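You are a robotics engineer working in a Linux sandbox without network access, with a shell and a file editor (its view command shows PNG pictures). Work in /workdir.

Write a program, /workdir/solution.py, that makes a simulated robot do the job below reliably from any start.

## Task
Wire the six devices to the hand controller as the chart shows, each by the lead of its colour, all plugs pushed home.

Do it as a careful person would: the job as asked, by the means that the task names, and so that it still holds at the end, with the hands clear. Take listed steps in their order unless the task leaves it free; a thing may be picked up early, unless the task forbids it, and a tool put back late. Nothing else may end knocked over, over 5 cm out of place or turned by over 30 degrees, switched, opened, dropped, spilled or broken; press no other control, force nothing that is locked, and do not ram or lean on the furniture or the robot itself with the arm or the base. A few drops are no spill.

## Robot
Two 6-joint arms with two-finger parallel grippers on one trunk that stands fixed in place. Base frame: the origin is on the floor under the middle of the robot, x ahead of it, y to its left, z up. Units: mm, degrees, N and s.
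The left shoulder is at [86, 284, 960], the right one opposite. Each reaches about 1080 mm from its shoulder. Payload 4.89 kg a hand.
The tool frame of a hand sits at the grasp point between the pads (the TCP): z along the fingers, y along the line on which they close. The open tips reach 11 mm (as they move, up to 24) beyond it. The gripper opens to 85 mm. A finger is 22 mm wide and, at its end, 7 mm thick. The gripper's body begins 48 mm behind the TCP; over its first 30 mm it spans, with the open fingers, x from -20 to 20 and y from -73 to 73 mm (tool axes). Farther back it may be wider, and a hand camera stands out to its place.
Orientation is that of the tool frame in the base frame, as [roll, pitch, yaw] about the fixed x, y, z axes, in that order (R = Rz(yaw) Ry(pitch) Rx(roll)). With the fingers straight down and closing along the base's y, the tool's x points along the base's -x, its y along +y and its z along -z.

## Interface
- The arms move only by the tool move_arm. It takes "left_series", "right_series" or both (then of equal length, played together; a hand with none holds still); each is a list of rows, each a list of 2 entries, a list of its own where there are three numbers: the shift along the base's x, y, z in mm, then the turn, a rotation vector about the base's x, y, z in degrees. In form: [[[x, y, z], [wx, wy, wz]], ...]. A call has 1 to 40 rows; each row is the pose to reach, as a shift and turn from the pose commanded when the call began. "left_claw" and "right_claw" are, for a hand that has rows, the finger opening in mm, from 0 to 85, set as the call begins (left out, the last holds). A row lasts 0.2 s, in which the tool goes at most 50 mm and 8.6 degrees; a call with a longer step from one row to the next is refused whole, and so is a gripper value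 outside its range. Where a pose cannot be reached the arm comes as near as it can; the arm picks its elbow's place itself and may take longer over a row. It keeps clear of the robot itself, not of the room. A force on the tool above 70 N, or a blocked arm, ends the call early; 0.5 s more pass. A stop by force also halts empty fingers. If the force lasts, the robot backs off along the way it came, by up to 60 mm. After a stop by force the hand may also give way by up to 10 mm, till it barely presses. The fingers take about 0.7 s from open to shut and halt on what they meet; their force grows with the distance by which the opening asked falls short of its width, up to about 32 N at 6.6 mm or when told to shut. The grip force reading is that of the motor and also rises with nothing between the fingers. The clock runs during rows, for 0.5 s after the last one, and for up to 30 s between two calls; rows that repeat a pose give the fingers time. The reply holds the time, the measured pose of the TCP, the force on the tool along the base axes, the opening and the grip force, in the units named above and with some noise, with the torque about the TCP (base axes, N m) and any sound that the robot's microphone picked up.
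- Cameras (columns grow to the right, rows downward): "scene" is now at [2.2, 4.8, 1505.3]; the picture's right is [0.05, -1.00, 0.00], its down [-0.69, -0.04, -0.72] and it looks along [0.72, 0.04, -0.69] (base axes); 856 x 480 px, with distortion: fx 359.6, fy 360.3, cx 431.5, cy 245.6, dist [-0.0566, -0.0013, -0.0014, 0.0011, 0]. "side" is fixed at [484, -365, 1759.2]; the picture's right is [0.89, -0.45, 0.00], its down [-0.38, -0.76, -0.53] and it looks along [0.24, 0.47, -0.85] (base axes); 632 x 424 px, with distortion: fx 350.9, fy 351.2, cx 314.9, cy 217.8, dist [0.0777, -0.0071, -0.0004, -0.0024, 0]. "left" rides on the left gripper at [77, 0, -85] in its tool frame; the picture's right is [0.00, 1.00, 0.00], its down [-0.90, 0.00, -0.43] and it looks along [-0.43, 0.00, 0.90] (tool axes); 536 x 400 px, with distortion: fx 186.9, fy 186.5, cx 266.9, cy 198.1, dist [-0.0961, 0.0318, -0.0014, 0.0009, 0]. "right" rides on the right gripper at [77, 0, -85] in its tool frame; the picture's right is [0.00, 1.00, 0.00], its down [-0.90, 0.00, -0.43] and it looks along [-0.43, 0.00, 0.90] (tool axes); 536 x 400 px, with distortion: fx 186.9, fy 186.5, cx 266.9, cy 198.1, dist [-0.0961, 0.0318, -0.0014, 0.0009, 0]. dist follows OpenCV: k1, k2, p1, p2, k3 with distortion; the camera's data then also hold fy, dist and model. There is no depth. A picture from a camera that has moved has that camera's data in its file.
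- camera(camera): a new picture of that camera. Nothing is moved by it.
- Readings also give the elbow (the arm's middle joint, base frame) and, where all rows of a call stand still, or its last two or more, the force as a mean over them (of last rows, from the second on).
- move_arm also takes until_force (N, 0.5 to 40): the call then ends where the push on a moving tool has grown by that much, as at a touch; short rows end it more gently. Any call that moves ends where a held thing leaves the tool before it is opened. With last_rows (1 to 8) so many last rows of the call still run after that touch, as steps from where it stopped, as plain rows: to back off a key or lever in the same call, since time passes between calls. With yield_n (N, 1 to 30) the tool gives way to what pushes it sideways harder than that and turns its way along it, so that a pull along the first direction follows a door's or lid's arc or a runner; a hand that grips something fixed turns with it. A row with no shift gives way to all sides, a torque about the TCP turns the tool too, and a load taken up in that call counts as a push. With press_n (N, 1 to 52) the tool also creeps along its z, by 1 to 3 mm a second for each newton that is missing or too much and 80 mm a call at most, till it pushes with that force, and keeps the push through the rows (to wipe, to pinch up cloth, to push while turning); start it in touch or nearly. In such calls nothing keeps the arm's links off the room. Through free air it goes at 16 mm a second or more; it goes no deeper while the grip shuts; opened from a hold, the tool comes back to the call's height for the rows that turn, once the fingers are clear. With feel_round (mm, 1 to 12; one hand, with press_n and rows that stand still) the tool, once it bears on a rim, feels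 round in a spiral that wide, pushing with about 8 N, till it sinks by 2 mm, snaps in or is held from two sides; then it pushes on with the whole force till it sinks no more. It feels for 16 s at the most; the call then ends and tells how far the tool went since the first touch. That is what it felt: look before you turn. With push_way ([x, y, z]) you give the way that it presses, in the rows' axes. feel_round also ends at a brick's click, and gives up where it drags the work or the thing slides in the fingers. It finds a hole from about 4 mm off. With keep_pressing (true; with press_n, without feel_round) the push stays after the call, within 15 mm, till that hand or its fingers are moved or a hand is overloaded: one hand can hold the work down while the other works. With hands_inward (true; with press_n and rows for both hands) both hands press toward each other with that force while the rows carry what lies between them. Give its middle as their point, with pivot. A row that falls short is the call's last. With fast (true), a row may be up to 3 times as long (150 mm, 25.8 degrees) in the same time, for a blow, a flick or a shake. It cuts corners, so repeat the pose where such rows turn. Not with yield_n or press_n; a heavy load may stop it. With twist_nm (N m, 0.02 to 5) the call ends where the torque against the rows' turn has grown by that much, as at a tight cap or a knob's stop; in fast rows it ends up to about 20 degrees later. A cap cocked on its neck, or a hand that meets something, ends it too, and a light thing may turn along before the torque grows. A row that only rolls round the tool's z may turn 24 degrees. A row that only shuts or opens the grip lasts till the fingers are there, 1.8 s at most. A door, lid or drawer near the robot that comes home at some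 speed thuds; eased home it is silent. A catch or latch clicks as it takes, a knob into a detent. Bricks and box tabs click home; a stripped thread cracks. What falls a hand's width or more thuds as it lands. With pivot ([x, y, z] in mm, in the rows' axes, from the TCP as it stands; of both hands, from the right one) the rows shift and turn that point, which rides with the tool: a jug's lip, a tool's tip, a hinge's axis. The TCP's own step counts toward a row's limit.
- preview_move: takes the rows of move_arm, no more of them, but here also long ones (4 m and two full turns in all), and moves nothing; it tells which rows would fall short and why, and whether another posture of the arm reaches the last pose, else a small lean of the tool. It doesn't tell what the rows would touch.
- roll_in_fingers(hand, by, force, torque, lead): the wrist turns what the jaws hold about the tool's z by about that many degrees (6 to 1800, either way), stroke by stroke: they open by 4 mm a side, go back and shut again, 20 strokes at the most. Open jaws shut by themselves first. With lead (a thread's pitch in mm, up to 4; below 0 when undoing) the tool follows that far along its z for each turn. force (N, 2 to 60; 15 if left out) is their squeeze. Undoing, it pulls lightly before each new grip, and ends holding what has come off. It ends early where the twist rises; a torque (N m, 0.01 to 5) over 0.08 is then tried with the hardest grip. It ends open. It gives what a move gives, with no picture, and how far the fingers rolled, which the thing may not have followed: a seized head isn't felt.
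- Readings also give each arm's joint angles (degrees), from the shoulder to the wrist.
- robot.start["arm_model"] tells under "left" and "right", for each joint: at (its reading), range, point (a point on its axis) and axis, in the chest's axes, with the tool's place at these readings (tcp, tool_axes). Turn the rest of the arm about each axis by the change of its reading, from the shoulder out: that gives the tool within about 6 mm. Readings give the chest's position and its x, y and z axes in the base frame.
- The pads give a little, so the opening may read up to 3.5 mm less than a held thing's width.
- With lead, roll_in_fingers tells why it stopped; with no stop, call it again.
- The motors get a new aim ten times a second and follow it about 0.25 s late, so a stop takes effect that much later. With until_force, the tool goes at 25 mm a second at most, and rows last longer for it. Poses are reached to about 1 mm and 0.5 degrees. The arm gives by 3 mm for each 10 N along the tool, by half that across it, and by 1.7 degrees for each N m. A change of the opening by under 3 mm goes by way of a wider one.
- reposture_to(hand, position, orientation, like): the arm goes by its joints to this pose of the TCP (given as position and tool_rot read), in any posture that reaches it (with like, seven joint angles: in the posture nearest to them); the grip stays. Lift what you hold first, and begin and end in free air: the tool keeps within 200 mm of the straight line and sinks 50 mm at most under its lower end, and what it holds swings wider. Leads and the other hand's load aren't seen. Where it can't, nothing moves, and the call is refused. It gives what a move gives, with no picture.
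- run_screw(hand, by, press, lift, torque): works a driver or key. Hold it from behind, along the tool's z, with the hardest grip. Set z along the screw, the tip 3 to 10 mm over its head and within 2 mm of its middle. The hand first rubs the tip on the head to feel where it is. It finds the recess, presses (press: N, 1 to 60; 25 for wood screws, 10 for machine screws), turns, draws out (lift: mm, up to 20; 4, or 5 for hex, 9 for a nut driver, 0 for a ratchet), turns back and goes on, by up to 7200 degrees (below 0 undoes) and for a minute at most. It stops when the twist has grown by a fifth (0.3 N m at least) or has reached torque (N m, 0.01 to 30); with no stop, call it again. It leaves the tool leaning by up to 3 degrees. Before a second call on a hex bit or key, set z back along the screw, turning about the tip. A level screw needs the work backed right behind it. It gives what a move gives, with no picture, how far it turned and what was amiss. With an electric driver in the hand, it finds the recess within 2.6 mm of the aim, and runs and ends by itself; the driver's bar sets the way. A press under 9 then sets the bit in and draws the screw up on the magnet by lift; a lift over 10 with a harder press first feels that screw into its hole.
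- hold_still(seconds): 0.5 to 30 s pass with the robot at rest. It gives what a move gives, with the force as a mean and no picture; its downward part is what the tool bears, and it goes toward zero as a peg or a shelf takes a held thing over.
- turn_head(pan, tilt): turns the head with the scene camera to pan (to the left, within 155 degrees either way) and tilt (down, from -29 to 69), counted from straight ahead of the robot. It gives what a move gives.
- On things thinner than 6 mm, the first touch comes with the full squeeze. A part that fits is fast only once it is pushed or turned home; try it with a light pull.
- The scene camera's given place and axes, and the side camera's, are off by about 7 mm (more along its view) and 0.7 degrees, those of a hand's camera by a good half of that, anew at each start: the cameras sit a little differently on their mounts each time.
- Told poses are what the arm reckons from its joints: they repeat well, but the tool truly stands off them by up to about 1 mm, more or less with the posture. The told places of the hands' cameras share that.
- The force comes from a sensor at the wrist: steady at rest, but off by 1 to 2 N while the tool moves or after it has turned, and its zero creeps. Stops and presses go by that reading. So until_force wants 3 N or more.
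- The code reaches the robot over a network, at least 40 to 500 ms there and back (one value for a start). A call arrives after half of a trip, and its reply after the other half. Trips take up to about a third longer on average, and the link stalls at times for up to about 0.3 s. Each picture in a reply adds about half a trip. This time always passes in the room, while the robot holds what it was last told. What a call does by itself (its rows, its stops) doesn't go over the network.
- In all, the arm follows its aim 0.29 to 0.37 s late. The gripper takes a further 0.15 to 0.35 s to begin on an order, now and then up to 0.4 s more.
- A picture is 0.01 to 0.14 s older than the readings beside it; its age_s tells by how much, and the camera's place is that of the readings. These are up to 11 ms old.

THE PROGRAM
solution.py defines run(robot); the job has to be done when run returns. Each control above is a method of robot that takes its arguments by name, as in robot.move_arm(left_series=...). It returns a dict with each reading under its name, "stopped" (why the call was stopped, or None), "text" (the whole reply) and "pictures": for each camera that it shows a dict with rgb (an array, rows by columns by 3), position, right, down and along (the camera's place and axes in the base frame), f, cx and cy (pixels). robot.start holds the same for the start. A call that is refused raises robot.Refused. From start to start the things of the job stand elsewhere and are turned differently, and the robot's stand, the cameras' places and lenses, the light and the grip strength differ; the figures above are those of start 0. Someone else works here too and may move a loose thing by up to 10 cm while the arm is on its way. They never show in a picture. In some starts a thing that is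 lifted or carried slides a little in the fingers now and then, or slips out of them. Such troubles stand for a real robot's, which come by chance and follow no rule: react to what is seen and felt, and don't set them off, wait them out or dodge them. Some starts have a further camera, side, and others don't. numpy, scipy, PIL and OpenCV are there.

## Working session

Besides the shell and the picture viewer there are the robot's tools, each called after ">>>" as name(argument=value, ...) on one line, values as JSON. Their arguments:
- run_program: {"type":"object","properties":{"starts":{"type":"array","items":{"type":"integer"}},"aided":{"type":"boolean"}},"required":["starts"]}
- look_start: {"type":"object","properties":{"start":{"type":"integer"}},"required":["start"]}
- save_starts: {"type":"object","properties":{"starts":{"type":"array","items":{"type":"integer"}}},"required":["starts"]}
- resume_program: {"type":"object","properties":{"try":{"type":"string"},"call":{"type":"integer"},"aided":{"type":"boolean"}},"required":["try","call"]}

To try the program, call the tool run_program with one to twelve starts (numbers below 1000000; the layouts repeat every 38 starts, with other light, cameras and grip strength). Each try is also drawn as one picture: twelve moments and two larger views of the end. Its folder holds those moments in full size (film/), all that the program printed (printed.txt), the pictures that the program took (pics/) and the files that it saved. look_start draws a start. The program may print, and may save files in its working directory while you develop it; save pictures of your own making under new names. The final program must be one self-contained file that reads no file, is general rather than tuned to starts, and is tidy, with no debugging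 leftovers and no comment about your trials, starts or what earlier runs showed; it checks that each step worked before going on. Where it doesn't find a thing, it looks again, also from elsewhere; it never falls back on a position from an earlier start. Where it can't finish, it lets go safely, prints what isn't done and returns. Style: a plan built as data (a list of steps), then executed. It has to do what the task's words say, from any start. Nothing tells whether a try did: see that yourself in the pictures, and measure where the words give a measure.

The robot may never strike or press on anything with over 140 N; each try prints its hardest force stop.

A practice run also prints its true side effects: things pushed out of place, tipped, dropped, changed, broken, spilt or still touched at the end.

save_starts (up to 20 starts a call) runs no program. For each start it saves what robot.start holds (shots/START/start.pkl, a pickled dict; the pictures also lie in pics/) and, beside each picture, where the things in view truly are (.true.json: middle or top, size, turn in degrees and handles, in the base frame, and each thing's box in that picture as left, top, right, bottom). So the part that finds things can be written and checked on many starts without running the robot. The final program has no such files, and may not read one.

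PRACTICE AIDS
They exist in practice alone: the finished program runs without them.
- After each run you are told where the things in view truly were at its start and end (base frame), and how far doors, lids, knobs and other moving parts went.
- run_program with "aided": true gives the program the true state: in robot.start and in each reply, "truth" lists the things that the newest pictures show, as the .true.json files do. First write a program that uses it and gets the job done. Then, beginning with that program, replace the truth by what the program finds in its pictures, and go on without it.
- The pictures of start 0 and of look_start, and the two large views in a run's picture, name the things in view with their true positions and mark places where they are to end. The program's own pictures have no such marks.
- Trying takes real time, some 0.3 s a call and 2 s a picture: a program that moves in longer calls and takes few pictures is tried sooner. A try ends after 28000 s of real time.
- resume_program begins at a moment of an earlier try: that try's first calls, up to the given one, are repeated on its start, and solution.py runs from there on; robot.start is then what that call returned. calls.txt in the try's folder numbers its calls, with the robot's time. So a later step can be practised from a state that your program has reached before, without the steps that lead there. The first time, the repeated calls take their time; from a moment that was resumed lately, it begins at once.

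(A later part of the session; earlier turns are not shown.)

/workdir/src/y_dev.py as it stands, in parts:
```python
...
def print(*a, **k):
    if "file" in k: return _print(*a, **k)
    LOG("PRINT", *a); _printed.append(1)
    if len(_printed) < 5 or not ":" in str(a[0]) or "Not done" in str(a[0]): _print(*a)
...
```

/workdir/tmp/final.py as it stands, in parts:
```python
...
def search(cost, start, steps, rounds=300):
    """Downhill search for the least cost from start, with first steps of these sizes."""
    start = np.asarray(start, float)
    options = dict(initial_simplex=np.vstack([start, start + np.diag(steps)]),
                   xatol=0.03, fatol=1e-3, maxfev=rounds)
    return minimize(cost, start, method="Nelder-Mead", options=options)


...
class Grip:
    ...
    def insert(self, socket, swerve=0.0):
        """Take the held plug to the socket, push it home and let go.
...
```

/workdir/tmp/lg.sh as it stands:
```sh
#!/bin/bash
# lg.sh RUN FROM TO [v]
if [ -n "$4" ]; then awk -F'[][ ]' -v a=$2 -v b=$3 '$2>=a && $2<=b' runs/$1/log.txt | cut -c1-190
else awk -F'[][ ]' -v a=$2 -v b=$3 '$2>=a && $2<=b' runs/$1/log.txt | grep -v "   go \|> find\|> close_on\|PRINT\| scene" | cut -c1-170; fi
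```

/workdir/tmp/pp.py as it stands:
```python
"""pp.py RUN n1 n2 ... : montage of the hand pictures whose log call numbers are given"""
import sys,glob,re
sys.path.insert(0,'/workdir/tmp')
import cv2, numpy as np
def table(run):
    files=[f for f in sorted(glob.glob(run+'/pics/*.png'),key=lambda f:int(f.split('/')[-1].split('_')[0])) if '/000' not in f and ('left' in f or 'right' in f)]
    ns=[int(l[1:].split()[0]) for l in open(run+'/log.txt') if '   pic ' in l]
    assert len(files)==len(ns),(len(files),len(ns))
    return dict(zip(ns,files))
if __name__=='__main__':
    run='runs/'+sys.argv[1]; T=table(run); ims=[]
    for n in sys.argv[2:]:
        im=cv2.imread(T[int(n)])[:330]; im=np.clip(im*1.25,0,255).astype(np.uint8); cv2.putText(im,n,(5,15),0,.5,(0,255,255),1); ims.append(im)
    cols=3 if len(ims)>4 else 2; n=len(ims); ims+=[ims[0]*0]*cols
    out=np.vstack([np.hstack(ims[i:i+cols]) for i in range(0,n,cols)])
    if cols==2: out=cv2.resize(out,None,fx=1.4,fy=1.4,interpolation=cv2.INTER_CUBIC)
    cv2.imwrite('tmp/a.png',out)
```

```bash
cd /workdir && cat > tmp/zoom.py <<'E'
"""zoom.py RUN n.. : enlarged middle of hand pictures"""
import sys; sys.path.insert(0,'/workdir/tmp')
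import cv2, numpy as np
from pp import table
T=table('runs/'+sys.argv[1]); ims=[]
for n in sys.argv[2:]:
    im=cv2.imread(T[int(n)])[110:330,187:347]; im=cv2.resize(np.clip(im*1.25,0,255).astype(np.uint8),None,fx=2.4,fy=2.4,interpolation=cv2.INTER_CUBIC); cv2.putText(im,n,(5,15),0,.5,(0,255,255),1); ims.append(im)
cols=4; n=len(ims); ims+=[ims[0]*0]*cols
cv2.imwrite('tmp/a.png',np.vstack([np.hstack(ims[i:i+cols]) for i in range(0,n,cols)]))
E
python tmp/zoom.py 025_start41 287 298 339 380 398 488 525; tmp/lg.sh 025_start41 540 830 | grep -v "pic " | cut -c1-150; for r in runs/02[045]_*; do echo -n "$r: "; grep -c "EDGE>$" $r/log.txt; done | grep -v ": 0"
```

```text
[542 1303] < find [<black [-93.3, -215.4, 5.5] y-65 s0.87>]
[542 1303] > examine <right l20 c1.5> <black [-93.3, -215.4, 5.5] y-65 s0.87>
[544 1308]       true black [-93.7, -216.5, 4.8] -64.9
[544 1308] < examine [<black [-94.0, -213.4, 5.5] y-65 s1.04>, ]
[548 1316] < close_on <right l20 c1.7>
[548 1316] > insert <right l20 c1.7> WRIST CAMERA 0
[556 1336] < is_fast True
[561 1342]       true green [-14.0, -115.0, 30.8] 0.1
[564 1345]       true yellow [-14.2, 23.0, 30.8] 0.1
[568 1354]       true blue [-14.9, 113.6, 31.0] 1.0
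[571 1356]    gap FORCE -0.5
[571 1356]    gap FORCE SENSOR 0.75
[571 1356]    gap RING LIGHT 0.75
[571 1356]    gap WRIST -0.75
[573 1359]    gap FORCE -0.0
[573 1359]    gap FORCE SENSOR 1.0
[573 1359]    gap LIGHT -0.5
[573 1359]    gap POWER -0.25
[573 1359]    gap WRIST -0.5
[573 1359]    gap WRIST CAMERA -0.0
[576 1367]    gap LIGHT -0.25
[576 1367]    gap PALM -0.0
[576 1367]    gap POWER -0.5
[576 1367]    gap TOUCH -0.75
[576 1367]    gap TOUCH READER 0.5
[576 1367]    gap WRIST CAMERA -0.25
[578 1369]    gap PALM -0.0
[578 1369]    gap POWER SUPPLY 0.75
[578 1369]    gap TOUCH -0.5
[578 1369]    gap TOUCH READER 0.5
[578 1369] == fill PALM CAMERA 0
[581 1376]       true white [-68.9, 249.9, 11.0] 154.0
[581 1376] < find [<white [-67.4, 250.9, 5.5] y69 s0.83>]
[581 1376] > examine <left l20 c1.5> <white [-67.4, 250.9, 5.5] y69 s0.83>
[583 1381]       true white [-68.9, 249.9, 11.0] 154.0
[583 1381] < examine [<white [-68.2, 251.0, 5.5] y65 s0.87>, ]
[587 1390] < close_on <left l20 c1.7 EDGE>
[587 1390] > tip_over <left l20 c1.7 EDGE> 3
[595 1408] < tip_over True
[596 1408] == fill PALM CAMERA 1
[599 1413]       true white [-65.9, 246.9, 10.0] 150.0
[610 1432] < find [<white [-64.6, 247.0, 5.5] y65 s0.86>]
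[610 1432] > drag  <white [-64.6, 247.0, 5.5] y65 s0.86> PALM CAMERA
[613 1439]       true white [-65.9, 246.9, 10.0] 150.0
[613 1439] < best_spot <white [-64.6, 307.0, 5.5] y65 s0.86>
[619 1454] == fill PALM CAMERA 2
[619 1454] > start_over  white
[619 1454] > grip_seated  PALM
[625 1468] < close_on <left l20 c2.4>
[625 1468] < grip_seated <left l20 c2.4>
[625 1468] > draw_out <left l20 c2.4> PALM
[627 1473] > hoist <left l20 c2.4> <white [-15.0, -69.0, 32.0] y0 s0.00> [-85.0, 206.0, 0.0]
[632 1505] > insert <left l20 c2.4> PALM 0
[640 1526] < is_fast True
[643 1528] == fill PALM CAMERA 3
[646 1533] < find [<white [-152.5, 213.9, 5.5] y145 s0.77>]
[647 1537] > examine <right l20 c1.5> <white [-152.5, 213.9, 5.5] y145 s0.77>
[650 1544]       true white [-149.7, 212.2, 10.8] 145.1
[650 1544] < examine [<white [-151.1, 213.0, 5.5] y146 s0.65>, ]
[654 1557] < close_on <right l20 c1.9>
[654 1557] > insert <right l20 c1.9> PALM CAMERA 0
[667 1593] > draw_out <right l20 c1.9> PALM CAMERA
[668 1596] !! insert the plug did not go home in PALM CAMERA
[668 1596] > put_down  <right l20 c1.9> PALM CAMERA
[668 1596] < best_spot <white [-70.0, 225.0, 5.5] y70 s0.00>
[670 1601] > lay <right l20 c1.9> <white [-70.0, 225.0, 5.5] y70 s0.00>
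[675 1608] == fill PALM CAMERA 4
[679 1618]       true white [-75.8, 233.3, 9.0] -140.0
[679 1618] < find [<white [-76.2, 235.4, 5.5] y44 s0.86>]
[679 1618] > examine <left l20 c1.5> <white [-76.2, 235.4, 5.5] y44 s0.86>
[681 1621]       true white [-75.8, 233.3, 9.0] -140.0
[681 1621] < examine [<white [-76.2, 236.4, 5.5] y45 s0.85>, ]
[685 1630] < close_on <left l20 c1.7 EDGE>
[685 1630] > tip_over <left l20 c1.7 EDGE> 2
[693 1648] < tip_over True
[694 1648] == fill PALM CAMERA 5
[697 1652]       true white [-73.8, 232.3, 9.0] -136.0
[697 1652] < find [<white [-73.2, 233.1, 5.5] y47 s0.87>]
[697 1652] > examine <left l20 c1.5> <white [-73.2, 233.1, 5.5] y47 s0.87>
[699 1656]       true white [-73.8, 232.3, 9.0] -136.0
[699 1656] < examine [<white [-72.2, 234.7, 5.5] y45 s0.94>, ]
[703 1665] !! close_on the grip on the white plug reads 19.6 mm
[704 1665] > let_go 
[705 1666] == fill PALM CAMERA 6
[708 1671]       true white [-74.8, 232.3, 9.0] -136.0
[719 1689] < find [<white [-73.1, 233.4, 5.5] y48 s0.87>]
[719 1689] > drag  <white [-73.1, 233.4, 5.5] y48 s0.87> PALM CAMERA
[722 1696]       true white [-74.8, 232.3, 9.0] -136.0
[722 1696] < best_spot <white [-73.1, 293.4, 5.5] y48 s0.87>
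[728 1710] == fill PALM CAMERA 7
[728 1710] > start_over  white
[728 1710] > grip_seated  PALM
[734 1724] < close_on <left l20 c1.7>
[734 1724] < grip_seated <left l20 c1.7>
[734 1724] > draw_out <left l20 c1.7> PALM
[736 1729] > hoist <left l20 c1.7> <white [-15.0, -69.0, 32.0] y0 s0.00> [-60.0, 206.0, 0.0]
[741 1761] > insert <left l20 c1.7> PALM 0
[748 1776] < is_fast True
[751 1779] == fill PALM CAMERA 8
[754 1784] < find [<white [-81.6, 240.1, 5.5] y144 s0.89>]
[754 1784] > examine <left l20 c1.5> <white [-81.6, 240.1, 5.5] y144 s0.89>
[757 1791]       true white [-82.8, 239.0, 14.0] 136.0
[757 1791] !! examine the white plug is not where it was seen
[758 1791] > let_go 
[758 1791] == fill PALM CAMERA 9
[762 1800]       true white [-82.8, 239.0, 14.0] 136.0
[762 1800] < find [<white [-81.5, 239.4, 5.5] y141 s0.93>]
[762 1800] > examine <left l20 c1.5> <white [-81.5, 239.4, 5.5] y141 s0.93>
[765 1807]       true white [-82.8, 239.0, 14.0] 136.0
[765 1807] !! examine the white plug is not where it was seen
[766 1807] > let_go 
runs/020_start22: 1
runs/025_start41: 7
runs/025_start42: 1
```

View /workdir/tmp/a.png

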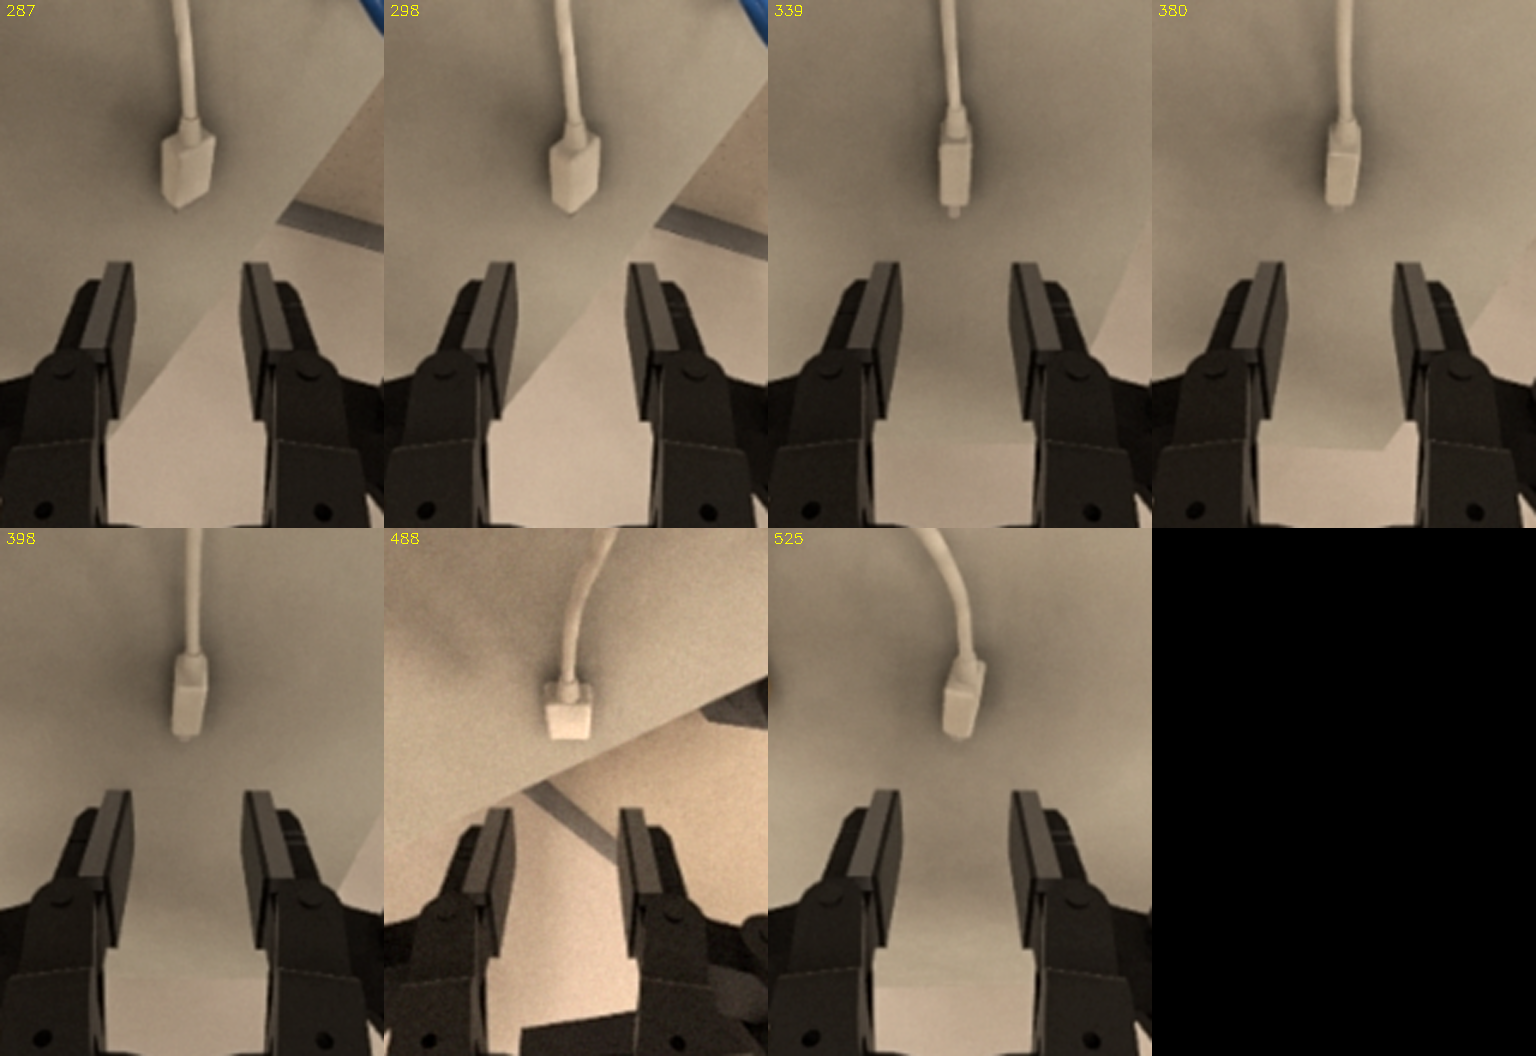

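```bash
cd /workdir && cat > tmp/prop.py <<'E'
import sys,glob,re,numpy as np,collections
rows=collections.defaultdict(list)
H={'white':5.5,'black':5.5,'blue':7,'green':6,'yellow':6,'red':6.5}
for run in sorted(r for a in sys.argv[1:] for r in glob.glob('runs/'+a)):
    L=open(run+'/log.txt').read().split('\n'); cur=None; ex=False; got=set()
    for l in L:
        m=re.search(r'== fill (.*) (\d+)$',l)
        if m: cur=m[1]
        if '> examine' in l: ex=True; c=re.search(r'> <(\w+) ',l[l.index('examine'):])[1]
        m=re.search(r'true (\w+) (\[.*\]) (\S+)',l)
        if m and ex and m[1]==c and cur not in got:
            got.add(cur); p=eval(m[2]); rows[cur].append((round(p[2]-H[c]+.7,1),run[5:8]+'_'+run.split('start')[1],int(p[0]),int(p[1]),int(float(m[3]))))
        if '< examine' in l or '!! examine' in l: ex=False
for k,v in rows.items():
    v.sort(reverse=True); print(k,len(v),'>1:',sum(x[0]>1 for x in v),v[:7])
E
python tmp/prop.py '016_*' '02[045]_*'; python tmp/ins.py '02[45]_*' | tail -40
```

```text
TOUCH 48 >1: 5 [(1.7, '025_52', -43, 390, -26), (1.5, '020_32', 52, 395, -7), (1.4, '024_37', 78, 360, 0), (1.4, '020_22', 52, 402, -12), (1.1, '016_12', 13, 363, 4), (1.0, '024_48', 104, 385, -15), (0.9, '025_47', 0, 403, 4)]
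TOUCH READER 48 >1: 9 [(5.2, '020_31', -80, 206, 102), (4.6, '024_69', -83, 201, 105), (2.1, '016_18', -73, 213, 94), (1.6, '025_51', -78, 213, 166), (1.6, '025_46', -96, 220, -3), (1.4, '024_37', -68, 166, 72), (1.4, '020_22', -67, 139, 76)]
FORCE 48 >1: 4 [(1.7, '025_52', 93, 292, -16), (1.5, '020_32', -102, 301, -23), (1.4, '024_37', -39, 278, -32), (1.4, '020_22', 0, 261, 33), (1.0, '024_48', -28, 277, 15), (0.9, '025_47', -56, 301, 0), (0.9, '025_45', -58, 273, -14)]
FORCE SENSOR 48 >1: 13 [(5.4, '020_22', -70, 410, -59), (5.1, '020_23', -81, 406, 64), (4.1, '016_12', -79, 395, 76), (3.7, '025_41', -82, 436, -41), (3.6, '024_69', -87, 397, 46), (3.2, '020_31', -85, 398, 35), (2.5, '024_36', -65, 402, -39)]
LIGHT 48 >1: 1 [(1.2, '020_32', 88, -363, 1), (0.9, '024_50', -42, -359, 20), (0.8, '016_6', 9, -367, 28), (0.8, '016_11', 138, -397, 32), (0.6, '025_51', -52, -361, 6), (0.6, '016_9', 15, -362, 15), (0.5, '020_26', 127, -366, 3)]
RING LIGHT 48 >1: 16 [(3.6, '025_51', -74, -291, -75), (3.5, '020_32', -73, -315, -167), (3.5, '020_31', -72, -283, 51), (3.5, '016_4', -65, -263, -70), (2.9, '024_50', -57, -307, 50), (2.8, '016_10', -55, -285, -52), (2.6, '024_69', -75, -284, 46)]
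WRIST 48 >1: 1 [(1.3, '020_25', -112, -101, -94), (0.7, '020_32', -33, -272, -9), (0.4, '024_50', 149, -337, -15), (0.3, '016_6', 119, -317, -1), (0.3, '016_11', 76, -316, 5), (0.1, '025_51', 84, -299, 1), (0.1, '016_9', 122, -323, -5)]
PALM 48 >1: 2 [(2.2, '025_41', -30, 458, 52), (1.2, '025_52', 152, 440, -29), (1.0, '020_32', 4, 483, -27), (0.9, '024_37', 46, 452, -32), (0.9, '020_22', -5, 456, 39), (0.5, '024_48', 68, 462, -34), (0.4, '025_47', -85, 446, 2)]
PALM CAMERA 47 >1: 37 [(9.0, '024_36', -71, 198, 61), (5.2, '025_41', -136, 243, 113), (4.8, '016_6', -142, 165, -43), (4.5, '024_48', -74, 206, 54), (4.1, '025_49', -81, 218, 64), (4.0, '020_32', -88, 226, 66), (3.9, '024_37', -88, 221, 64)]
WRIST CAMERA 47 >1: 9 [(10.1, '020_25', -71, -1, -95), (3.4, '024_50', -138, -253, -98), (2.8, '020_30', -126, -258, -91), (2.3, '016_21', -156, -265, -89), (1.9, '024_43', -89, -222, -65), (1.9, '020_29', -131, -254, -96), (1.9, '016_4', -90, -198, -57)]
024_35 121 FORCE SENSOR c4.8 dx-1.5 dz1.2 | push x-2.8 y-0.8 z+2.3 l20  | push x-0.5 y-0.6 z+0.8 l23  | push x+2.0 y-0.5 z-0.1 l25 SNAP | < is_fast True
024_35 205 RING LIGHT c5.0 dx0.7 dz3.2 | push x-7.7 y-0.9 z+4.1 l20  | push x-7.0 y-0.3 z+3.0 l22  | push x-5.3 y-0.7 z+1.3 l26  | push x-1.1 y-0.5 z-0.3 l30 SNAP | < is_fast True
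024_35 251 POWER SUPPLY c1.2 None | push x-4.4 y+0.0 z+0.1 l20  | push x-2.0 y-0.2 z-1.7 l23 SNAP | < is_fast True
024_36 224 POWER SUPPLY c4.9 None | push x-0.6 y-0.7 z+2.4 l20  | push x+0.4 y-0.9 z+1.2 l22 SNAP | < is_fast True
024_36 289 PALM CAMERA c2.0 dx-0.5 dz8.9 | push x-9.3 y-0.4 z+0.1 l19  | feel x-6.4 y-2.5 z+7.5 l12  | push x-6.3 y-1.8 z+2.9 l23  | push x-6.0 y-1.9 z+1.2 l26  | push x-5.5 y-1.8 z-0.3 l29  | push x-5.1 y-1.8 z+3.7 l20  | push x-5.0 y-1.9 z+4.9 l17  | push x-5.1 y-1.9 z+6.2 l14  | > draw_out <left l20 c2.
024_36 317 PALM CAMERA c1.6 dx-0.1 dz6.9 | push x-3.9 y-1.1 z+2.5 l20  | push x-2.7 y-1.3 z+1.2 l23  | push x-1.8 y-1.3 z-0.5 l26  | push x-1.2 y-1.1 z-1.3 l29  | push x-0.6 y-1.2 z+1.3 l20  | push x-0.4 y-1.2 z+1.9 l17  | push x-0.3 y-1.2 z+2.1 l14  | feel x-1.1 y-2.1 z-1.0 l14  | push x+2.4 y-1.7 z-4.5 l23 SNAP | > draw_out <left l20 c2.
024_37 162 RING LIGHT c5.3 dx2.8 dz1.2 | push x+5.0 y+0.4 z+3.7 l20  | push x+5.8 y+0.7 z+3.2 l22  | push x+5.9 y+0.5 z+2.1 l26  | push x+6.0 y+0.8 z+1.3 l29  | feel x+5.7 y+0.0 z+1.0 l29  | push x+5.8 y+0.5 z+1.8 l26  | push x+6.0 y+0.7 z+1.0 l29  | > draw_out <right l20 c5
024_37 294 PALM CAMERA c1.5 dx0.4 dz3.8 | push x-2.9 y+0.3 z+0.6 l20  | push x-0.5 y+0.5 z-1.0 l23 SNAP | < is_fast True
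024_40 276 PALM CAMERA c1.3 dx0.4 dz2.8 | push x-1.1 y-0.9 z+0.1 l20  | push x+0.8 y-1.1 z-0.9 l22 SNAP | < is_fast True
024_48 347 PALM CAMERA c1.2 dx0.8 dz4.4 | push x-4.9 y-0.3 z+0.6 l20  | feel x-4.4 y+0.3 z+2.9 l13  | push x-1.3 y-0.3 z-0.9 l22 SNAP | < is_fast True
024_50 123 FORCE SENSOR c4.4 dx-2.1 dz0.5 | push x-2.0 y-0.5 z+2.1 l20  | push x+0.6 y-0.4 z+0.9 l23  | push x+3.1 y-0.4 z-0.2 l26 SNAP | < is_fast True
024_50 167 RING LIGHT c1.5 dx4.0 dz2.8 | push x-5.6 y-0.6 z-1.1 l20  | push x-2.2 y-0.4 z-2.6 l23 SNAP | < is_fast True
024_50 272 PALM CAMERA c1.2 dx-0.7 dz2.0 | push x-2.1 y-0.6 z+0.0 l20  | push x-0.4 y-0.2 z-0.8 l22 SNAP | < is_fast True
024_55 162 RING LIGHT c1.4 dx1.3 dz0.2 | push x-3.2 y+0.3 z+0.2 l20  | push x+0.0 y+0.3 z-1.0 l22 SNAP | < is_fast True
024_55 290 PALM CAMERA c4.6 dx0.5 dz-1.6 | push x-7.9 y-0.4 z+2.5 l19  | feel x-1.9 y-0.5 z+8.7 l12  | push x-0.4 y-0.4 z+4.7 l22 SNAP | < is_fast True
024_59 082 TOUCH READER c4.9 dx2.5 dz-0.5 | push x-2.8 y+0.8 z+3.3 l20  | push x-1.7 y+0.7 z+2.4 l22  | push x+2.2 y+0.6 z+0.8 l26 SNAP | < is_fast True
024_59 168 RING LIGHT c3.5 dx2.7 dz-0.5 | push x-7.1 y+1.0 z+2.8 l20  | push x-5.8 y+0.7 z+1.2 l23  | push x-1.2 y+0.9 z-0.5 l26 SNAP | < is_fast True
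024_59 275 PALM CAMERA c1.8 dx0.1 dz2.7 | push x-4.4 y-0.1 z+1.1 l20  | feel x-3.5 y-0.7 z+3.5 l11  | push x+0.1 y-0.3 z-1.1 l23 SNAP | < is_fast True
024_69 081 TOUCH READER c4.6 dx-2.7 dz4.5 | push x-11.8 y-0.6 z+1.8 l20  | feel x+2.1 y-0.2 z-1.7 l17 SNAP | < is_fast True
024_69 166 RING LIGHT c4.8 dx3.6 dz2.5 | push x-6.0 y+0.2 z+1.3 l20  | push x-5.0 y+0.2 z-0.3 l23  | push x-0.5 y+0.1 z-1.7 l26 SNAP | < is_fast True
024_69 272 PALM CAMERA c7.8 dx-4.2 dz0.0 |  | !! insert the white plug
025_39 261 PALM c1.7 dx0.9 dz-0.3 | push x-9.1 y-0.7 z-0.4 l19  | feel x-0.2 y-0.9 z+4.1 l17 SNAP | < is_fast True
025_41 127 FORCE SENSOR c1.5 dx0.7 dz3.6 | push x-3.1 y-1.3 z+1.1 l20  | push x-2.8 y-0.9 z-0.1 l23  | push x-1.7 y-1.3 z-1.2 l26  | push x-0.4 y-1.1 z-2.7 l29  | push x+0.1 y-0.9 z-0.1 l21  | push x+0.0 y-1.1 z+0.1 l17  | push x+0.2 y-1.0 z+0.3 l14  | feel x-0.1 y-1.8 z-0.3 l14  | push x+2.9 y-1.3 z-3.2 l22 SNAP | < is_fast True
025_41 221 POWER SUPPLY c5.0 None | push x-0.6 y-0.2 z+3.5 l20  | push x+2.5 y-0.1 z+2.0 l23 SNAP | < is_fast True
025_41 271 PALM c1.6 dx-0.4 dz2.1 | push x-7.4 y+0.2 z+1.2 l20  | feel x-2.0 y-0.9 z+4.6 l12  | push x+0.7 y-1.1 z+0.1 l22 SNAP | < is_fast True
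025_41 492 PALM CAMERA c1.8 dx-7.7 dz4.9 | push x-0.4 y+0.1 z-0.3 l19  | push x-0.4 y+0.8 z-1.6 l23  | push x-0.8 y+1.5 z-2.6 l26  | push x-0.8 y+1.6 z-3.6 l29  | push x-0.3 y+1.2 z-1.1 l20  | push x+0.2 y+1.4 z-0.1 l17  | push x+0.5 y+1.4 z+0.8 l14  | feel x+2.4 y-0.6 z+7.2 l15  | push x+2.9 y+0.1 z+4.9 l22  | push x+3.2 y+0.2 z+3.7 l26  | push x+3.4 y-0.1 z+3.0 l29  | push x+4.0 y+0.0 z+4.9 l20  | < is_fast True
025_41 632 PALM c2.4 dx-1.3 dz6.1 | push x-9.3 y-0.6 z+0.5 l20  | feel x-0.4 y-0.7 z+4.3 l16 SNAP | < is_fast True
025_41 654 PALM CAMERA c1.9 dx-1.6 dz5.9 | push x-6.6 y+0.4 z+1.6 l20  | feel x-4.0 y+0.2 z+7.8 l11  | push x-3.7 y+0.0 z+3.1 l22  | push x-3.1 y+0.1 z+1.3 l26  | push x-2.7 y+0.2 z+0.3 l29  | push x-2.3 y+0.2 z+3.1 l21  | push x-2.7 y+0.2 z+5.0 l17  | push x-2.5 y+0.1 z+5.9 l14  | > draw_out <right l20 c1
025_42 190 RING LIGHT c4.8 dx-0.2 dz1.3 | push x-2.8 y+0.2 z+2.8 l20  | push x+0.4 y+0.3 z+1.4 l23 SNAP | < is_fast True
025_46 082 TOUCH READER c1.2 dx3.4 dz1.5 | push x-13.3 y-1.2 z-1.4 l19  | feel x+0.3 y+1.0 z-1.9 l16 SNAP | < is_fast True
025_46 262 PALM c1.8 dx0.2 dz0.0 | push x-8.3 y-1.0 z+0.1 l20  | feel x+0.6 y+1.1 z+0.6 l18 SNAP | < is_fast True
025_46 281 PALM CAMERA c1.3 dx2.2 dz3.0 | push x-4.0 y+0.6 z+0.6 l19  | feel x-1.7 y+0.8 z+0.1 l19 SNAP | < is_fast True
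025_47 169 RING LIGHT c1.7 dx0.4 dz0.8 | push x+5.5 y+0.5 z+0.3 l19  | push x+5.9 y+0.3 z-0.6 l22  | feel x+5.4 y+0.8 z+0.0 l23  | push x+5.6 y+0.4 z-0.3 l23  | push x+6.0 y+0.8 z-1.1 l26  | push x+6.0 y+0.7 z-1.8 l29  | > draw_out <left l20 c1.
025_47 309 PALM CAMERA c1.5 dx1.0 dz3.3 | push x-2.4 y+0.3 z-0.2 l20  | push x-0.7 y+0.3 z-1.6 l23 SNAP | < is_fast True
025_49 280 PALM CAMERA c1.8 dx-1.6 dz4.0 | push x-3.7 y-0.8 z+1.4 l20  | push x-0.6 y-0.5 z-0.2 l23 SNAP | < is_fast True
025_51 202 RING LIGHT c1.3 dx-0.7 dz3.5 | push x+5.3 y-0.1 z-0.8 l19  | push x+5.4 y-0.1 z-1.4 l23  | push x+5.8 y-0.1 z-2.1 l26  | push x+6.1 y-0.1 z-3.1 l29  | feel x+5.9 y-1.1 z-3.0 l29  | push x+5.8 y-0.4 z-2.0 l26  | push x+6.2 y-0.5 z-2.4 l29  | > draw_out <right l20 c1
025_51 274 POWER SUPPLY c4.2 None | push x-1.7 y-0.2 z+1.2 l20  | push x+0.7 y-0.2 z+0.0 l23 SNAP | < is_fast True
025_51 342 PALM CAMERA c1.8 dx0.5 dz2.7 | push x-4.0 y-0.6 z+1.2 l20  | push x-1.0 y-0.3 z-0.1 l23 SNAP | < is_fast True
025_54 387 PALM CAMERA c2.0 dx-0.0 dz3.2 | push x-0.6 y-1.0 z+0.8 l20  | push x+1.0 y-1.0 z+0.0 l22 SNAP | < is_fast True
300
```

```bash
cd /workdir && for r in 020_start22 025_start42; do echo $r; n=$(grep "tip_over <" runs/$r/log.txt | head -1 | sed 's/^\[0*\([0-9]*\) .*/\1/'); tmp/lg.sh $r $((n-8)) $((n+32)) | cut -c1-140; done; grep -c "> start_over" runs/02[045]_*/log.txt | grep -v ":0"; grep -h "!!" runs/02[45]_*/log.txt | sed 's/^\[[^]]*\] //; s/[0-9.]* mm//' | sort | uniq -c | sort -rn
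```

```text
020_start22
[113 253]    pic left <[-60.2, 390.0, 174.4] y-0 l5> w 85.2
[113 253]       true blue [-70.7, 410.4, 11.7] -59.2
[113 253] < find [<blue [-69.5, 409.3, 7.0] y125 s0.92>]
[113 253] > examine <left l20 c1.5> <blue [-69.5, 409.3, 7.0] y125 s0.92>
[116 260]    pic left <[-68.6, 408.4, 65.1] y125 l20> w 30.0
[116 260]       true blue [-70.7, 410.4, 11.7] -59.2
[116 260] < examine [<blue [-74.7, 413.5, 7.0] y118 s0.84>, ]
[119 268] < close_on <left l20 c4.0 EDGE>
[119 268] > tip_over <left l20 c4.0 EDGE> 1
[127 287] < tip_over True
[128 287] == fill FORCE SENSOR 1
[131 294]    pic left <[-54.6, 409.5, 174.8] y-0 l5> w 85.2
[131 294]       true blue [-63.5, 389.6, 9.7] 73.8
[131 294] < find [<blue [-64.4, 389.2, 7.0] y72 s0.94>]
[131 294] > examine <left l20 c1.5> <blue [-64.4, 389.2, 7.0] y72 s0.94>
[133 299]    pic left <[-64.2, 388.4, 64.6] y72 l20> w 30.0
[133 299]       true blue [-63.5, 389.6, 9.7] 73.8
[133 299] < examine [<blue [-64.0, 391.3, 7.0] y72 s1.09>, ]
[136 306] < close_on <left l20 c3.8>
[136 306] > insert <left l20 c3.8> FORCE SENSOR 0
[145 333] < is_fast True
[148 336] == fill LIGHT 0
025_start42
[119 303]    pic left <[-60.1, 389.9, 174.9] y-0 l5> w 85.0
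[119 303] < find [<blue [-56.6, 416.3, 7.0] y132 s0.87>]
[119 303] > examine <left l20 c1.5> <blue [-56.6, 416.3, 7.0] y132 s0.87>
[122 311]    pic left <[-55.8, 415.7, 64.5] y132 l20> w 30.2
[122 311]       true blue [-60.5, 420.6, 8.7] -46.9
[122 311] < examine [<blue [-61.2, 417.9, 7.0] y137 s1.03>, ]
[126 321] < close_on <left l20 c4.3 EDGE>
[126 321] > tip_over <left l20 c4.3 EDGE> 1
[134 341] < tip_over True
[135 341] == fill FORCE SENSOR 1
[139 350]    pic left <[-40.8, 416.4, 175.3] y0 l5> w 85.0
[139 350]       true blue [-47.9, 409.1, 8.7] 75.1
[139 350] < find [<blue [-46.8, 408.0, 7.0] y73 s0.90>]
[139 350] > examine <left l20 c1.5> <blue [-46.8, 408.0, 7.0] y73 s0.90>
[141 356]    pic left <[-47.8, 407.1, 63.9] y73 l20> w 29.9
[141 356]       true blue [-47.9, 409.1, 8.7] 75.1
[141 356] < examine [<blue [-48.3, 409.6, 7.0] y76 s1.08>, ]
[145 366] < close_on <left l20 c1.3>
[145 366] > insert <left l20 c1.3> FORCE SENSOR 0
[153 388] < is_fast True
[156 392] == fill LIGHT 0
runs/020_start25/log.txt:4
runs/020_start32/log.txt:1
runs/024_start48/log.txt:1
runs/025_start41/log.txt:4
runs/025_start54/log.txt:1
      8 !! close_on something is in the way of the fingers at the yellow plug
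      4 !! close_on something is in the way of the fingers at the green plug
      3 !! insert the plug did not go home in RING LIGHT
      3 !! insert the plug did not go home in PALM CAMERA
      2 !! examine the white plug is not where it was seen
      2 !! close_on the grip on the white plug reads 
      1 !! insert the white plug slipped out
      1 !! hoist the right hand was stopped: stopped in row 6 (right hand): the held thing left the tool; the commanded pose is now the measured one
      1 !! close_on the grip on the blue plug reads 
      1 !! close_on something is between the fingers and the red plug
```

```bash
cd /workdir && for r in 024_start48 025_start54; do echo $r; n=$(grep "> start_over" runs/$r/log.txt | head -1 | sed 's/^\[0*\([0-9]*\) .*/\1/'); tmp/lg.sh $r $((n-75)) $((n+45)) | grep -v "pic \|gap " | cut -c1-150; done
```

```text
024_start48
[137 306]       true yellow [172.1, -305.9, 4.8] -18.0
[137 306] < examine [<yellow [171.4, -305.2, 6.0] y-18 s1.08>, ]
[140 313] < close_on <right l12 c1.5>
[140 313] > hoist <right l12 c1.5> <yellow [-15.0, 23.0, 32.0] y0 s0.00> [-85.0, -252.0, 0.0]
[146 348] > insert <right l12 c1.5> LIGHT 0
[153 363] < is_fast True
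[155 366] == fill RING LIGHT 0
[158 370]       true black [-67.5, -238.7, 3.8] 1.0
[158 370] < find [<yellow [-41.1, -288.3, 6.0] y-75 s0.89>]
[158 370] > examine <right l20 c1.5> <yellow [-41.1, -288.3, 6.0] y-75 s0.89>
[160 375]       true yellow [-41.6, -289.8, 6.8] -101.0
[160 375] < examine [<yellow [-40.7, -291.4, 6.0] y-67 s1.05>, ]
[162 380] !! close_on something is in the way of the fingers at the yellow plug
[163 380] > let_go 
[163 380] == fill RING LIGHT 1
[166 386]       true yellow [-41.6, -289.8, 6.8] -100.0
[166 386]       true black [-11.5, -270.7, 3.8] 0.0
[166 386] < find [<yellow [-41.3, -288.7, 6.0] y-72 s0.91>]
[166 386] > examine <right l20 c1.5> <yellow [-41.3, -288.7, 6.0] y-72 s0.91>
[168 391]       true yellow [-41.6, -289.8, 6.8] -100.0
[168 391] < examine [<yellow [-41.1, -291.1, 6.0] y-68 s1.05>, ]
[170 395] !! close_on something is in the way of the fingers at the yellow plug
[171 395] > let_go 
[171 395] == fill RING LIGHT 2
[174 401]       true yellow [-41.6, -289.8, 6.8] -100.0
[174 401]       true black [-10.5, -270.7, 3.8] 0.0
[176 404]       true yellow [-41.6, -289.8, 6.8] -100.0
[185 421] < find [<yellow [-59.7, -228.2, 6.0] y107 s0.62>]
[186 425] > examine <right l20 c1.5> <yellow [-59.7, -228.2, 6.0] y107 s0.62>
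[188 431]       true black [-67.5, -238.7, 3.8] 1.0
[188 431] < examine [<yellow [-57.8, -231.4, 6.0] y102 s0.69>, ]
[190 435] !! close_on something is in the way of the fingers at the yellow plug
[191 435] > let_go 
[191 435] == fill RING LIGHT 3
[194 442]       true black [-67.5, -238.7, 3.8] 1.0
[196 444]       true yellow [-41.7, -289.8, 6.8] -99.0
[205 462] < find [<yellow [-60.9, -232.3, 6.0] y-72 s0.63>]
[206 466] > examine <right l20 c1.5> <yellow [-60.9, -232.3, 6.0] y-72 s0.63>
[208 470]       true black [-67.5, -238.7, 3.8] 1.0
[208 470] < examine [<yellow [-60.6, -233.1, 6.0] y-73 s0.74>, ]
[210 474] !! close_on something is in the way of the fingers at the yellow plug
[211 474] > let_go 
[211 474] == fill RING LIGHT 4
[211 474] > start_over  yellow
[211 474] > grip_seated  LIGHT
[216 486] < close_on <right l20 c1.5>
[216 486] < grip_seated <right l20 c1.5>
[216 486] > draw_out <right l20 c1.5> LIGHT
[218 491] > hoist <right l20 c1.5> <yellow [-15.0, 23.0, 32.0] y0 s0.00> [-60.0, -252.0, 0.0]
[223 523] > insert <right l20 c1.5> LIGHT 0
[230 539] < is_fast True
[233 542] == fill RING LIGHT 5
[236 546]       true yellow [-48.1, -249.7, 6.8] -87.0
[236 546] < find [<yellow [-47.3, -250.2, 6.0] y-86 s0.88>]
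[236 546] > examine <right l20 c1.5> <yellow [-47.3, -250.2, 6.0] y-86 s0.88>
[238 552]       true yellow [-48.1, -249.7, 6.8] -87.0
[238 552] < examine [<yellow [-47.2, -248.9, 6.0] y-88 s1.06>, ]
[241 558] < close_on <right l20 c2.6>
[241 558] > insert <right l20 c2.6> RING LIGHT 0
[249 579] < is_fast True
[252 582] == fill POWER 0
[255 588] < find [<red [101.7, -414.5, 6.5] y-38 s0.90>, <red [123.3, -475.5, 6.5] y-39 s0.92>]
[255 588] > examine <right l20 c1.5> <red [101.7, -414.5, 6.5] y-38 s0.90>
025_start54
[169 385] == fill LIGHT 0
[173 394]       true yellow [95.0, -266.0, 4.6] 1.0
[173 394] < find [<yellow [94.3, -264.3, 6.0] y0 s0.94>, <yellow [150.0, -297.3, 6.0] y1 s0.91>]
[173 394] > drag  <yellow [94.3, -264.3, 6.0] y0 s0.94> LIGHT
[175 397]       true yellow [95.0, -266.0, 4.6] 1.0
[175 397] < best_spot <yellow [49.3, -279.3, 6.0] y0 s0.94>
[181 411] == fill LIGHT 1
[184 415]       true yellow [52.0, -271.2, 4.6] 7.0
[184 415] < find [<yellow [50.8, -269.3, 6.0] y8 s0.93>, <yellow [145.6, -298.8, 6.0] y3 s0.89>]
[184 415] > examine <right l20 c1.5> <yellow [50.8, -269.3, 6.0] y8 s0.93>
[186 418]       true yellow [52.0, -271.2, 4.6] 7.0
[186 418] < examine [<yellow [50.1, -269.5, 6.0] y7 s1.09>, ]
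[190 426] < close_on <right l20 c2.0>
[190 426] > hoist <right l20 c2.0> <yellow [-15.0, 23.0, 32.0] y0 s0.00> [-85.0, -252.0, 0.0]
[195 459] > insert <right l20 c2.0> LIGHT 0
[202 475] < is_fast True
[205 478] == fill RING LIGHT 0
[208 482]       true yellow [-43.5, -261.9, 4.6] -76.0
[208 482]       true black [-76.6, -242.0, 3.6] -23.0
[208 482] < find [<yellow [-43.9, -260.2, 6.0] y-75 s0.91>]
[208 482] > examine <right l32 c1.5> <yellow [-43.9, -260.2, 6.0] y-75 s0.91>
[210 488]       true yellow [-43.5, -261.9, 4.6] -76.0
[210 488] < examine [<yellow [-44.5, -257.9, 6.0] y-76 s1.04>, ]
[212 492] !! close_on something is in the way of the fingers at the yellow plug
[213 492] > let_go 
[213 492] == fill RING LIGHT 1
[216 498]       true yellow [-43.5, -260.9, 4.6] -76.0
[216 498] < find [<yellow [-43.7, -258.7, 6.0] y-75 s0.92>]
[216 498] > examine <right l32 c1.5> <yellow [-43.7, -258.7, 6.0] y-75 s0.92>
[218 504]       true yellow [-43.5, -260.9, 4.6] -76.0
[218 504] < examine [<yellow [-44.0, -256.5, 6.0] y-76 s1.06>, ]
[220 508] !! close_on something is in the way of the fingers at the yellow plug
[221 508] > let_go 
[221 508] == fill RING LIGHT 2
[224 514]       true yellow [-43.5, -260.9, 4.6] -76.0
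[224 514] < find [<yellow [-42.9, -259.3, 6.0] y-74 s0.92>]
[224 514] > drag  <yellow [-42.9, -259.3, 6.0] y-74 s0.92> RING LIGHT
[226 516]       true yellow [-43.5, -260.9, 4.6] -76.0
[226 516]       true black [-76.6, -242.0, 3.6] -23.0
[226 516] < best_spot <yellow [-12.9, -289.3, 6.0] y-74 s0.92>
[232 531] == fill RING LIGHT 3
[235 536] < find [<yellow [-32.2, -259.7, 6.0] y-74 s0.91>]
[235 536] > drag  <yellow [-32.2, -259.7, 6.0] y-74 s0.91> RING LIGHT
[237 539]       true yellow [-32.6, -260.9, 4.6] -75.0
[237 539] < best_spot <yellow [-122.2, -349.7, 6.0] y-74 s0.91>
[243 554] == fill RING LIGHT 4
[243 554] > start_over  yellow
[243 554] > grip_seated  LIGHT
[249 568] < close_on <right l20 c1.9>
[249 568] < grip_seated <right l20 c1.9>
[249 568] > draw_out <right l20 c1.9> LIGHT
[251 573] > hoist <right l20 c1.9> <yellow [-15.0, 23.0, 32.0] y0 s0.00> [-60.0, -252.0, 0.0]
[256 605] > insert <right l20 c1.9> LIGHT 0
[263 621] < is_fast True
[266 624] == fill RING LIGHT 5
[269 628]       true yellow [-38.6, -249.9, 4.6] -74.0
[269 628] < find [<yellow [-38.3, -247.5, 6.0] y-73 s0.90>]
[269 628] > examine <right l32 c1.5> <yellow [-38.3, -247.5, 6.0] y-73 s0.90>
[271 634]       true yellow [-38.6, -249.9, 4.6] -74.0
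[271 634] < examine [<yellow [-38.8, -246.3, 6.0] y-75 s1.06>, ]
[275 642] < close_on <right l32 c1.2>
[275 642] > insert <right l32 c1.2> RING LIGHT 0
[284 665] < is_fast True
[287 668] == fill POWER 0
```

```bash
cd /workdir && for r in runs/0{16,20,24,25}_*; do grep -h "== fill\|!!\|> drag\|> start_over\|> put_down\|tip_over <" $r/log.txt | sed 's/^\[[^]]*\] //' | awk -v r=${r#runs/} '/== fill/{n=$NF; if(n==0){if(s!="")print r,name,":",s; s=""; name=$3" "$4}; next} /in the way/{s=s" WAY";next} /!!/{s=s" ERR("$2")";next} /drag/{s=s" drag";next} /start_over/{s=s" OVER";next} /put_down/{s=s" put";next} /tip_over/{s=s" tip"} END{if(s!="")print r,name,":",s}'; done | cut -c1-160
```

```text
016_start10 TOUCH READER :  put put ERR(insert) put ERR(close_on) ERR(close_on) drag ERR(drag) put ERR(insert) put ERR(insert) put
016_start10 FORCE SENSOR :  ERR(insert) put ERR(hoist) ERR(close_on) ERR(close_on) drag ERR(drag) drag ERR(drag) drag ERR(drag) drag ERR(drag) ERR(advance) ERR(
016_start10 RING LIGHT :  put
016_start12 RING LIGHT :  put
016_start12 PALM CAMERA :  put ERR(examine) ERR(examine) drag tip tip tip tip tip tip
016_start12 PALM 0 :  tip
016_start13 TOUCH READER :  WAY WAY drag
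016_start13 LIGHT 0 :  ERR(insert) put
016_start13 POWER SUPPLY :  put
016_start17 RING LIGHT :  ERR(insert) put ERR(insert) put ERR(close_on)
016_start17 PALM CAMERA :  ERR(close_on)
016_start18 TOUCH READER :  ERR(insert) put
016_start21 RING LIGHT :  put ERR(insert) put ERR(advance) ERR(advance) drag ERR(drag) put ERR(insert) put
016_start21 WRIST CAMERA :  tip tip ERR(close_on) ERR(close_on) drag
016_start6 PALM CAMERA :  put ERR(hoist) ERR(close_on) drag ERR(drag) drag ERR(drag) drag ERR(drag) drag ERR(drag) drag ERR(drag) drag ERR(drag) drag ERR(drag) 
016_start6 PALM 0 :  drag ERR(drag) drag ERR(drag) drag ERR(drag) drag ERR(drag) ERR(advance) drag ERR(drag) ERR(advance)
016_start7 FORCE SENSOR :  put
016_start7 POWER SUPPLY :  put
020_start22 FORCE SENSOR :  tip
020_start22 RING LIGHT :  put
020_start23 FORCE SENSOR :  ERR(close_on)
020_start25 WRIST 0 :  ERR(examine) ERR(hoist) put ERR(hoist)
020_start25 WRIST CAMERA :  OVER OVER OVER WAY WAY drag ERR(drag) drag ERR(drag) OVER ERR(insert) put ERR(put_down) ERR(insert) put ERR(put_down) ERR(examine) E
020_start25 WRIST 0 :  drag ERR(drag) ERR(examine) WAY ERR(examine)
020_start30 TOUCH READER :  drag
020_start32 FORCE SENSOR :  OVER
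020_start33 POWER SUPPLY :  ERR(close_on)
024_start35 RING LIGHT :  WAY WAY drag
024_start36 RING LIGHT :  put
024_start36 PALM CAMERA :  ERR(insert) put
024_start37 RING LIGHT :  ERR(insert) put
024_start40 WRIST 0 :  drag
024_start48 RING LIGHT :  WAY WAY WAY WAY OVER
024_start55 WRIST 0 :  ERR(hoist)
024_start59 WRIST CAMERA :  ERR(close_on)
024_start69 PALM CAMERA :  ERR(insert)
025_start41 PALM CAMERA :  ERR(close_on) tip drag tip OVER tip tip drag drag OVER ERR(insert) put tip
025_start41 PALM CAMERA :  tip drag OVER ERR(insert) put tip ERR(close_on) drag OVER ERR(examine) ERR(examine)
025_start42 FORCE SENSOR :  tip
025_start47 RING LIGHT :  ERR(insert) put
025_start51 TOUCH READER :  WAY WAY drag
025_start51 RING LIGHT :  ERR(insert) put
025_start53 POWER SUPPLY :  ERR(close_on)
025_start54 TOUCH READER :  WAY WAY drag
025_start54 LIGHT 0 :  drag
025_start54 RING LIGHT :  WAY WAY drag drag OVER
```

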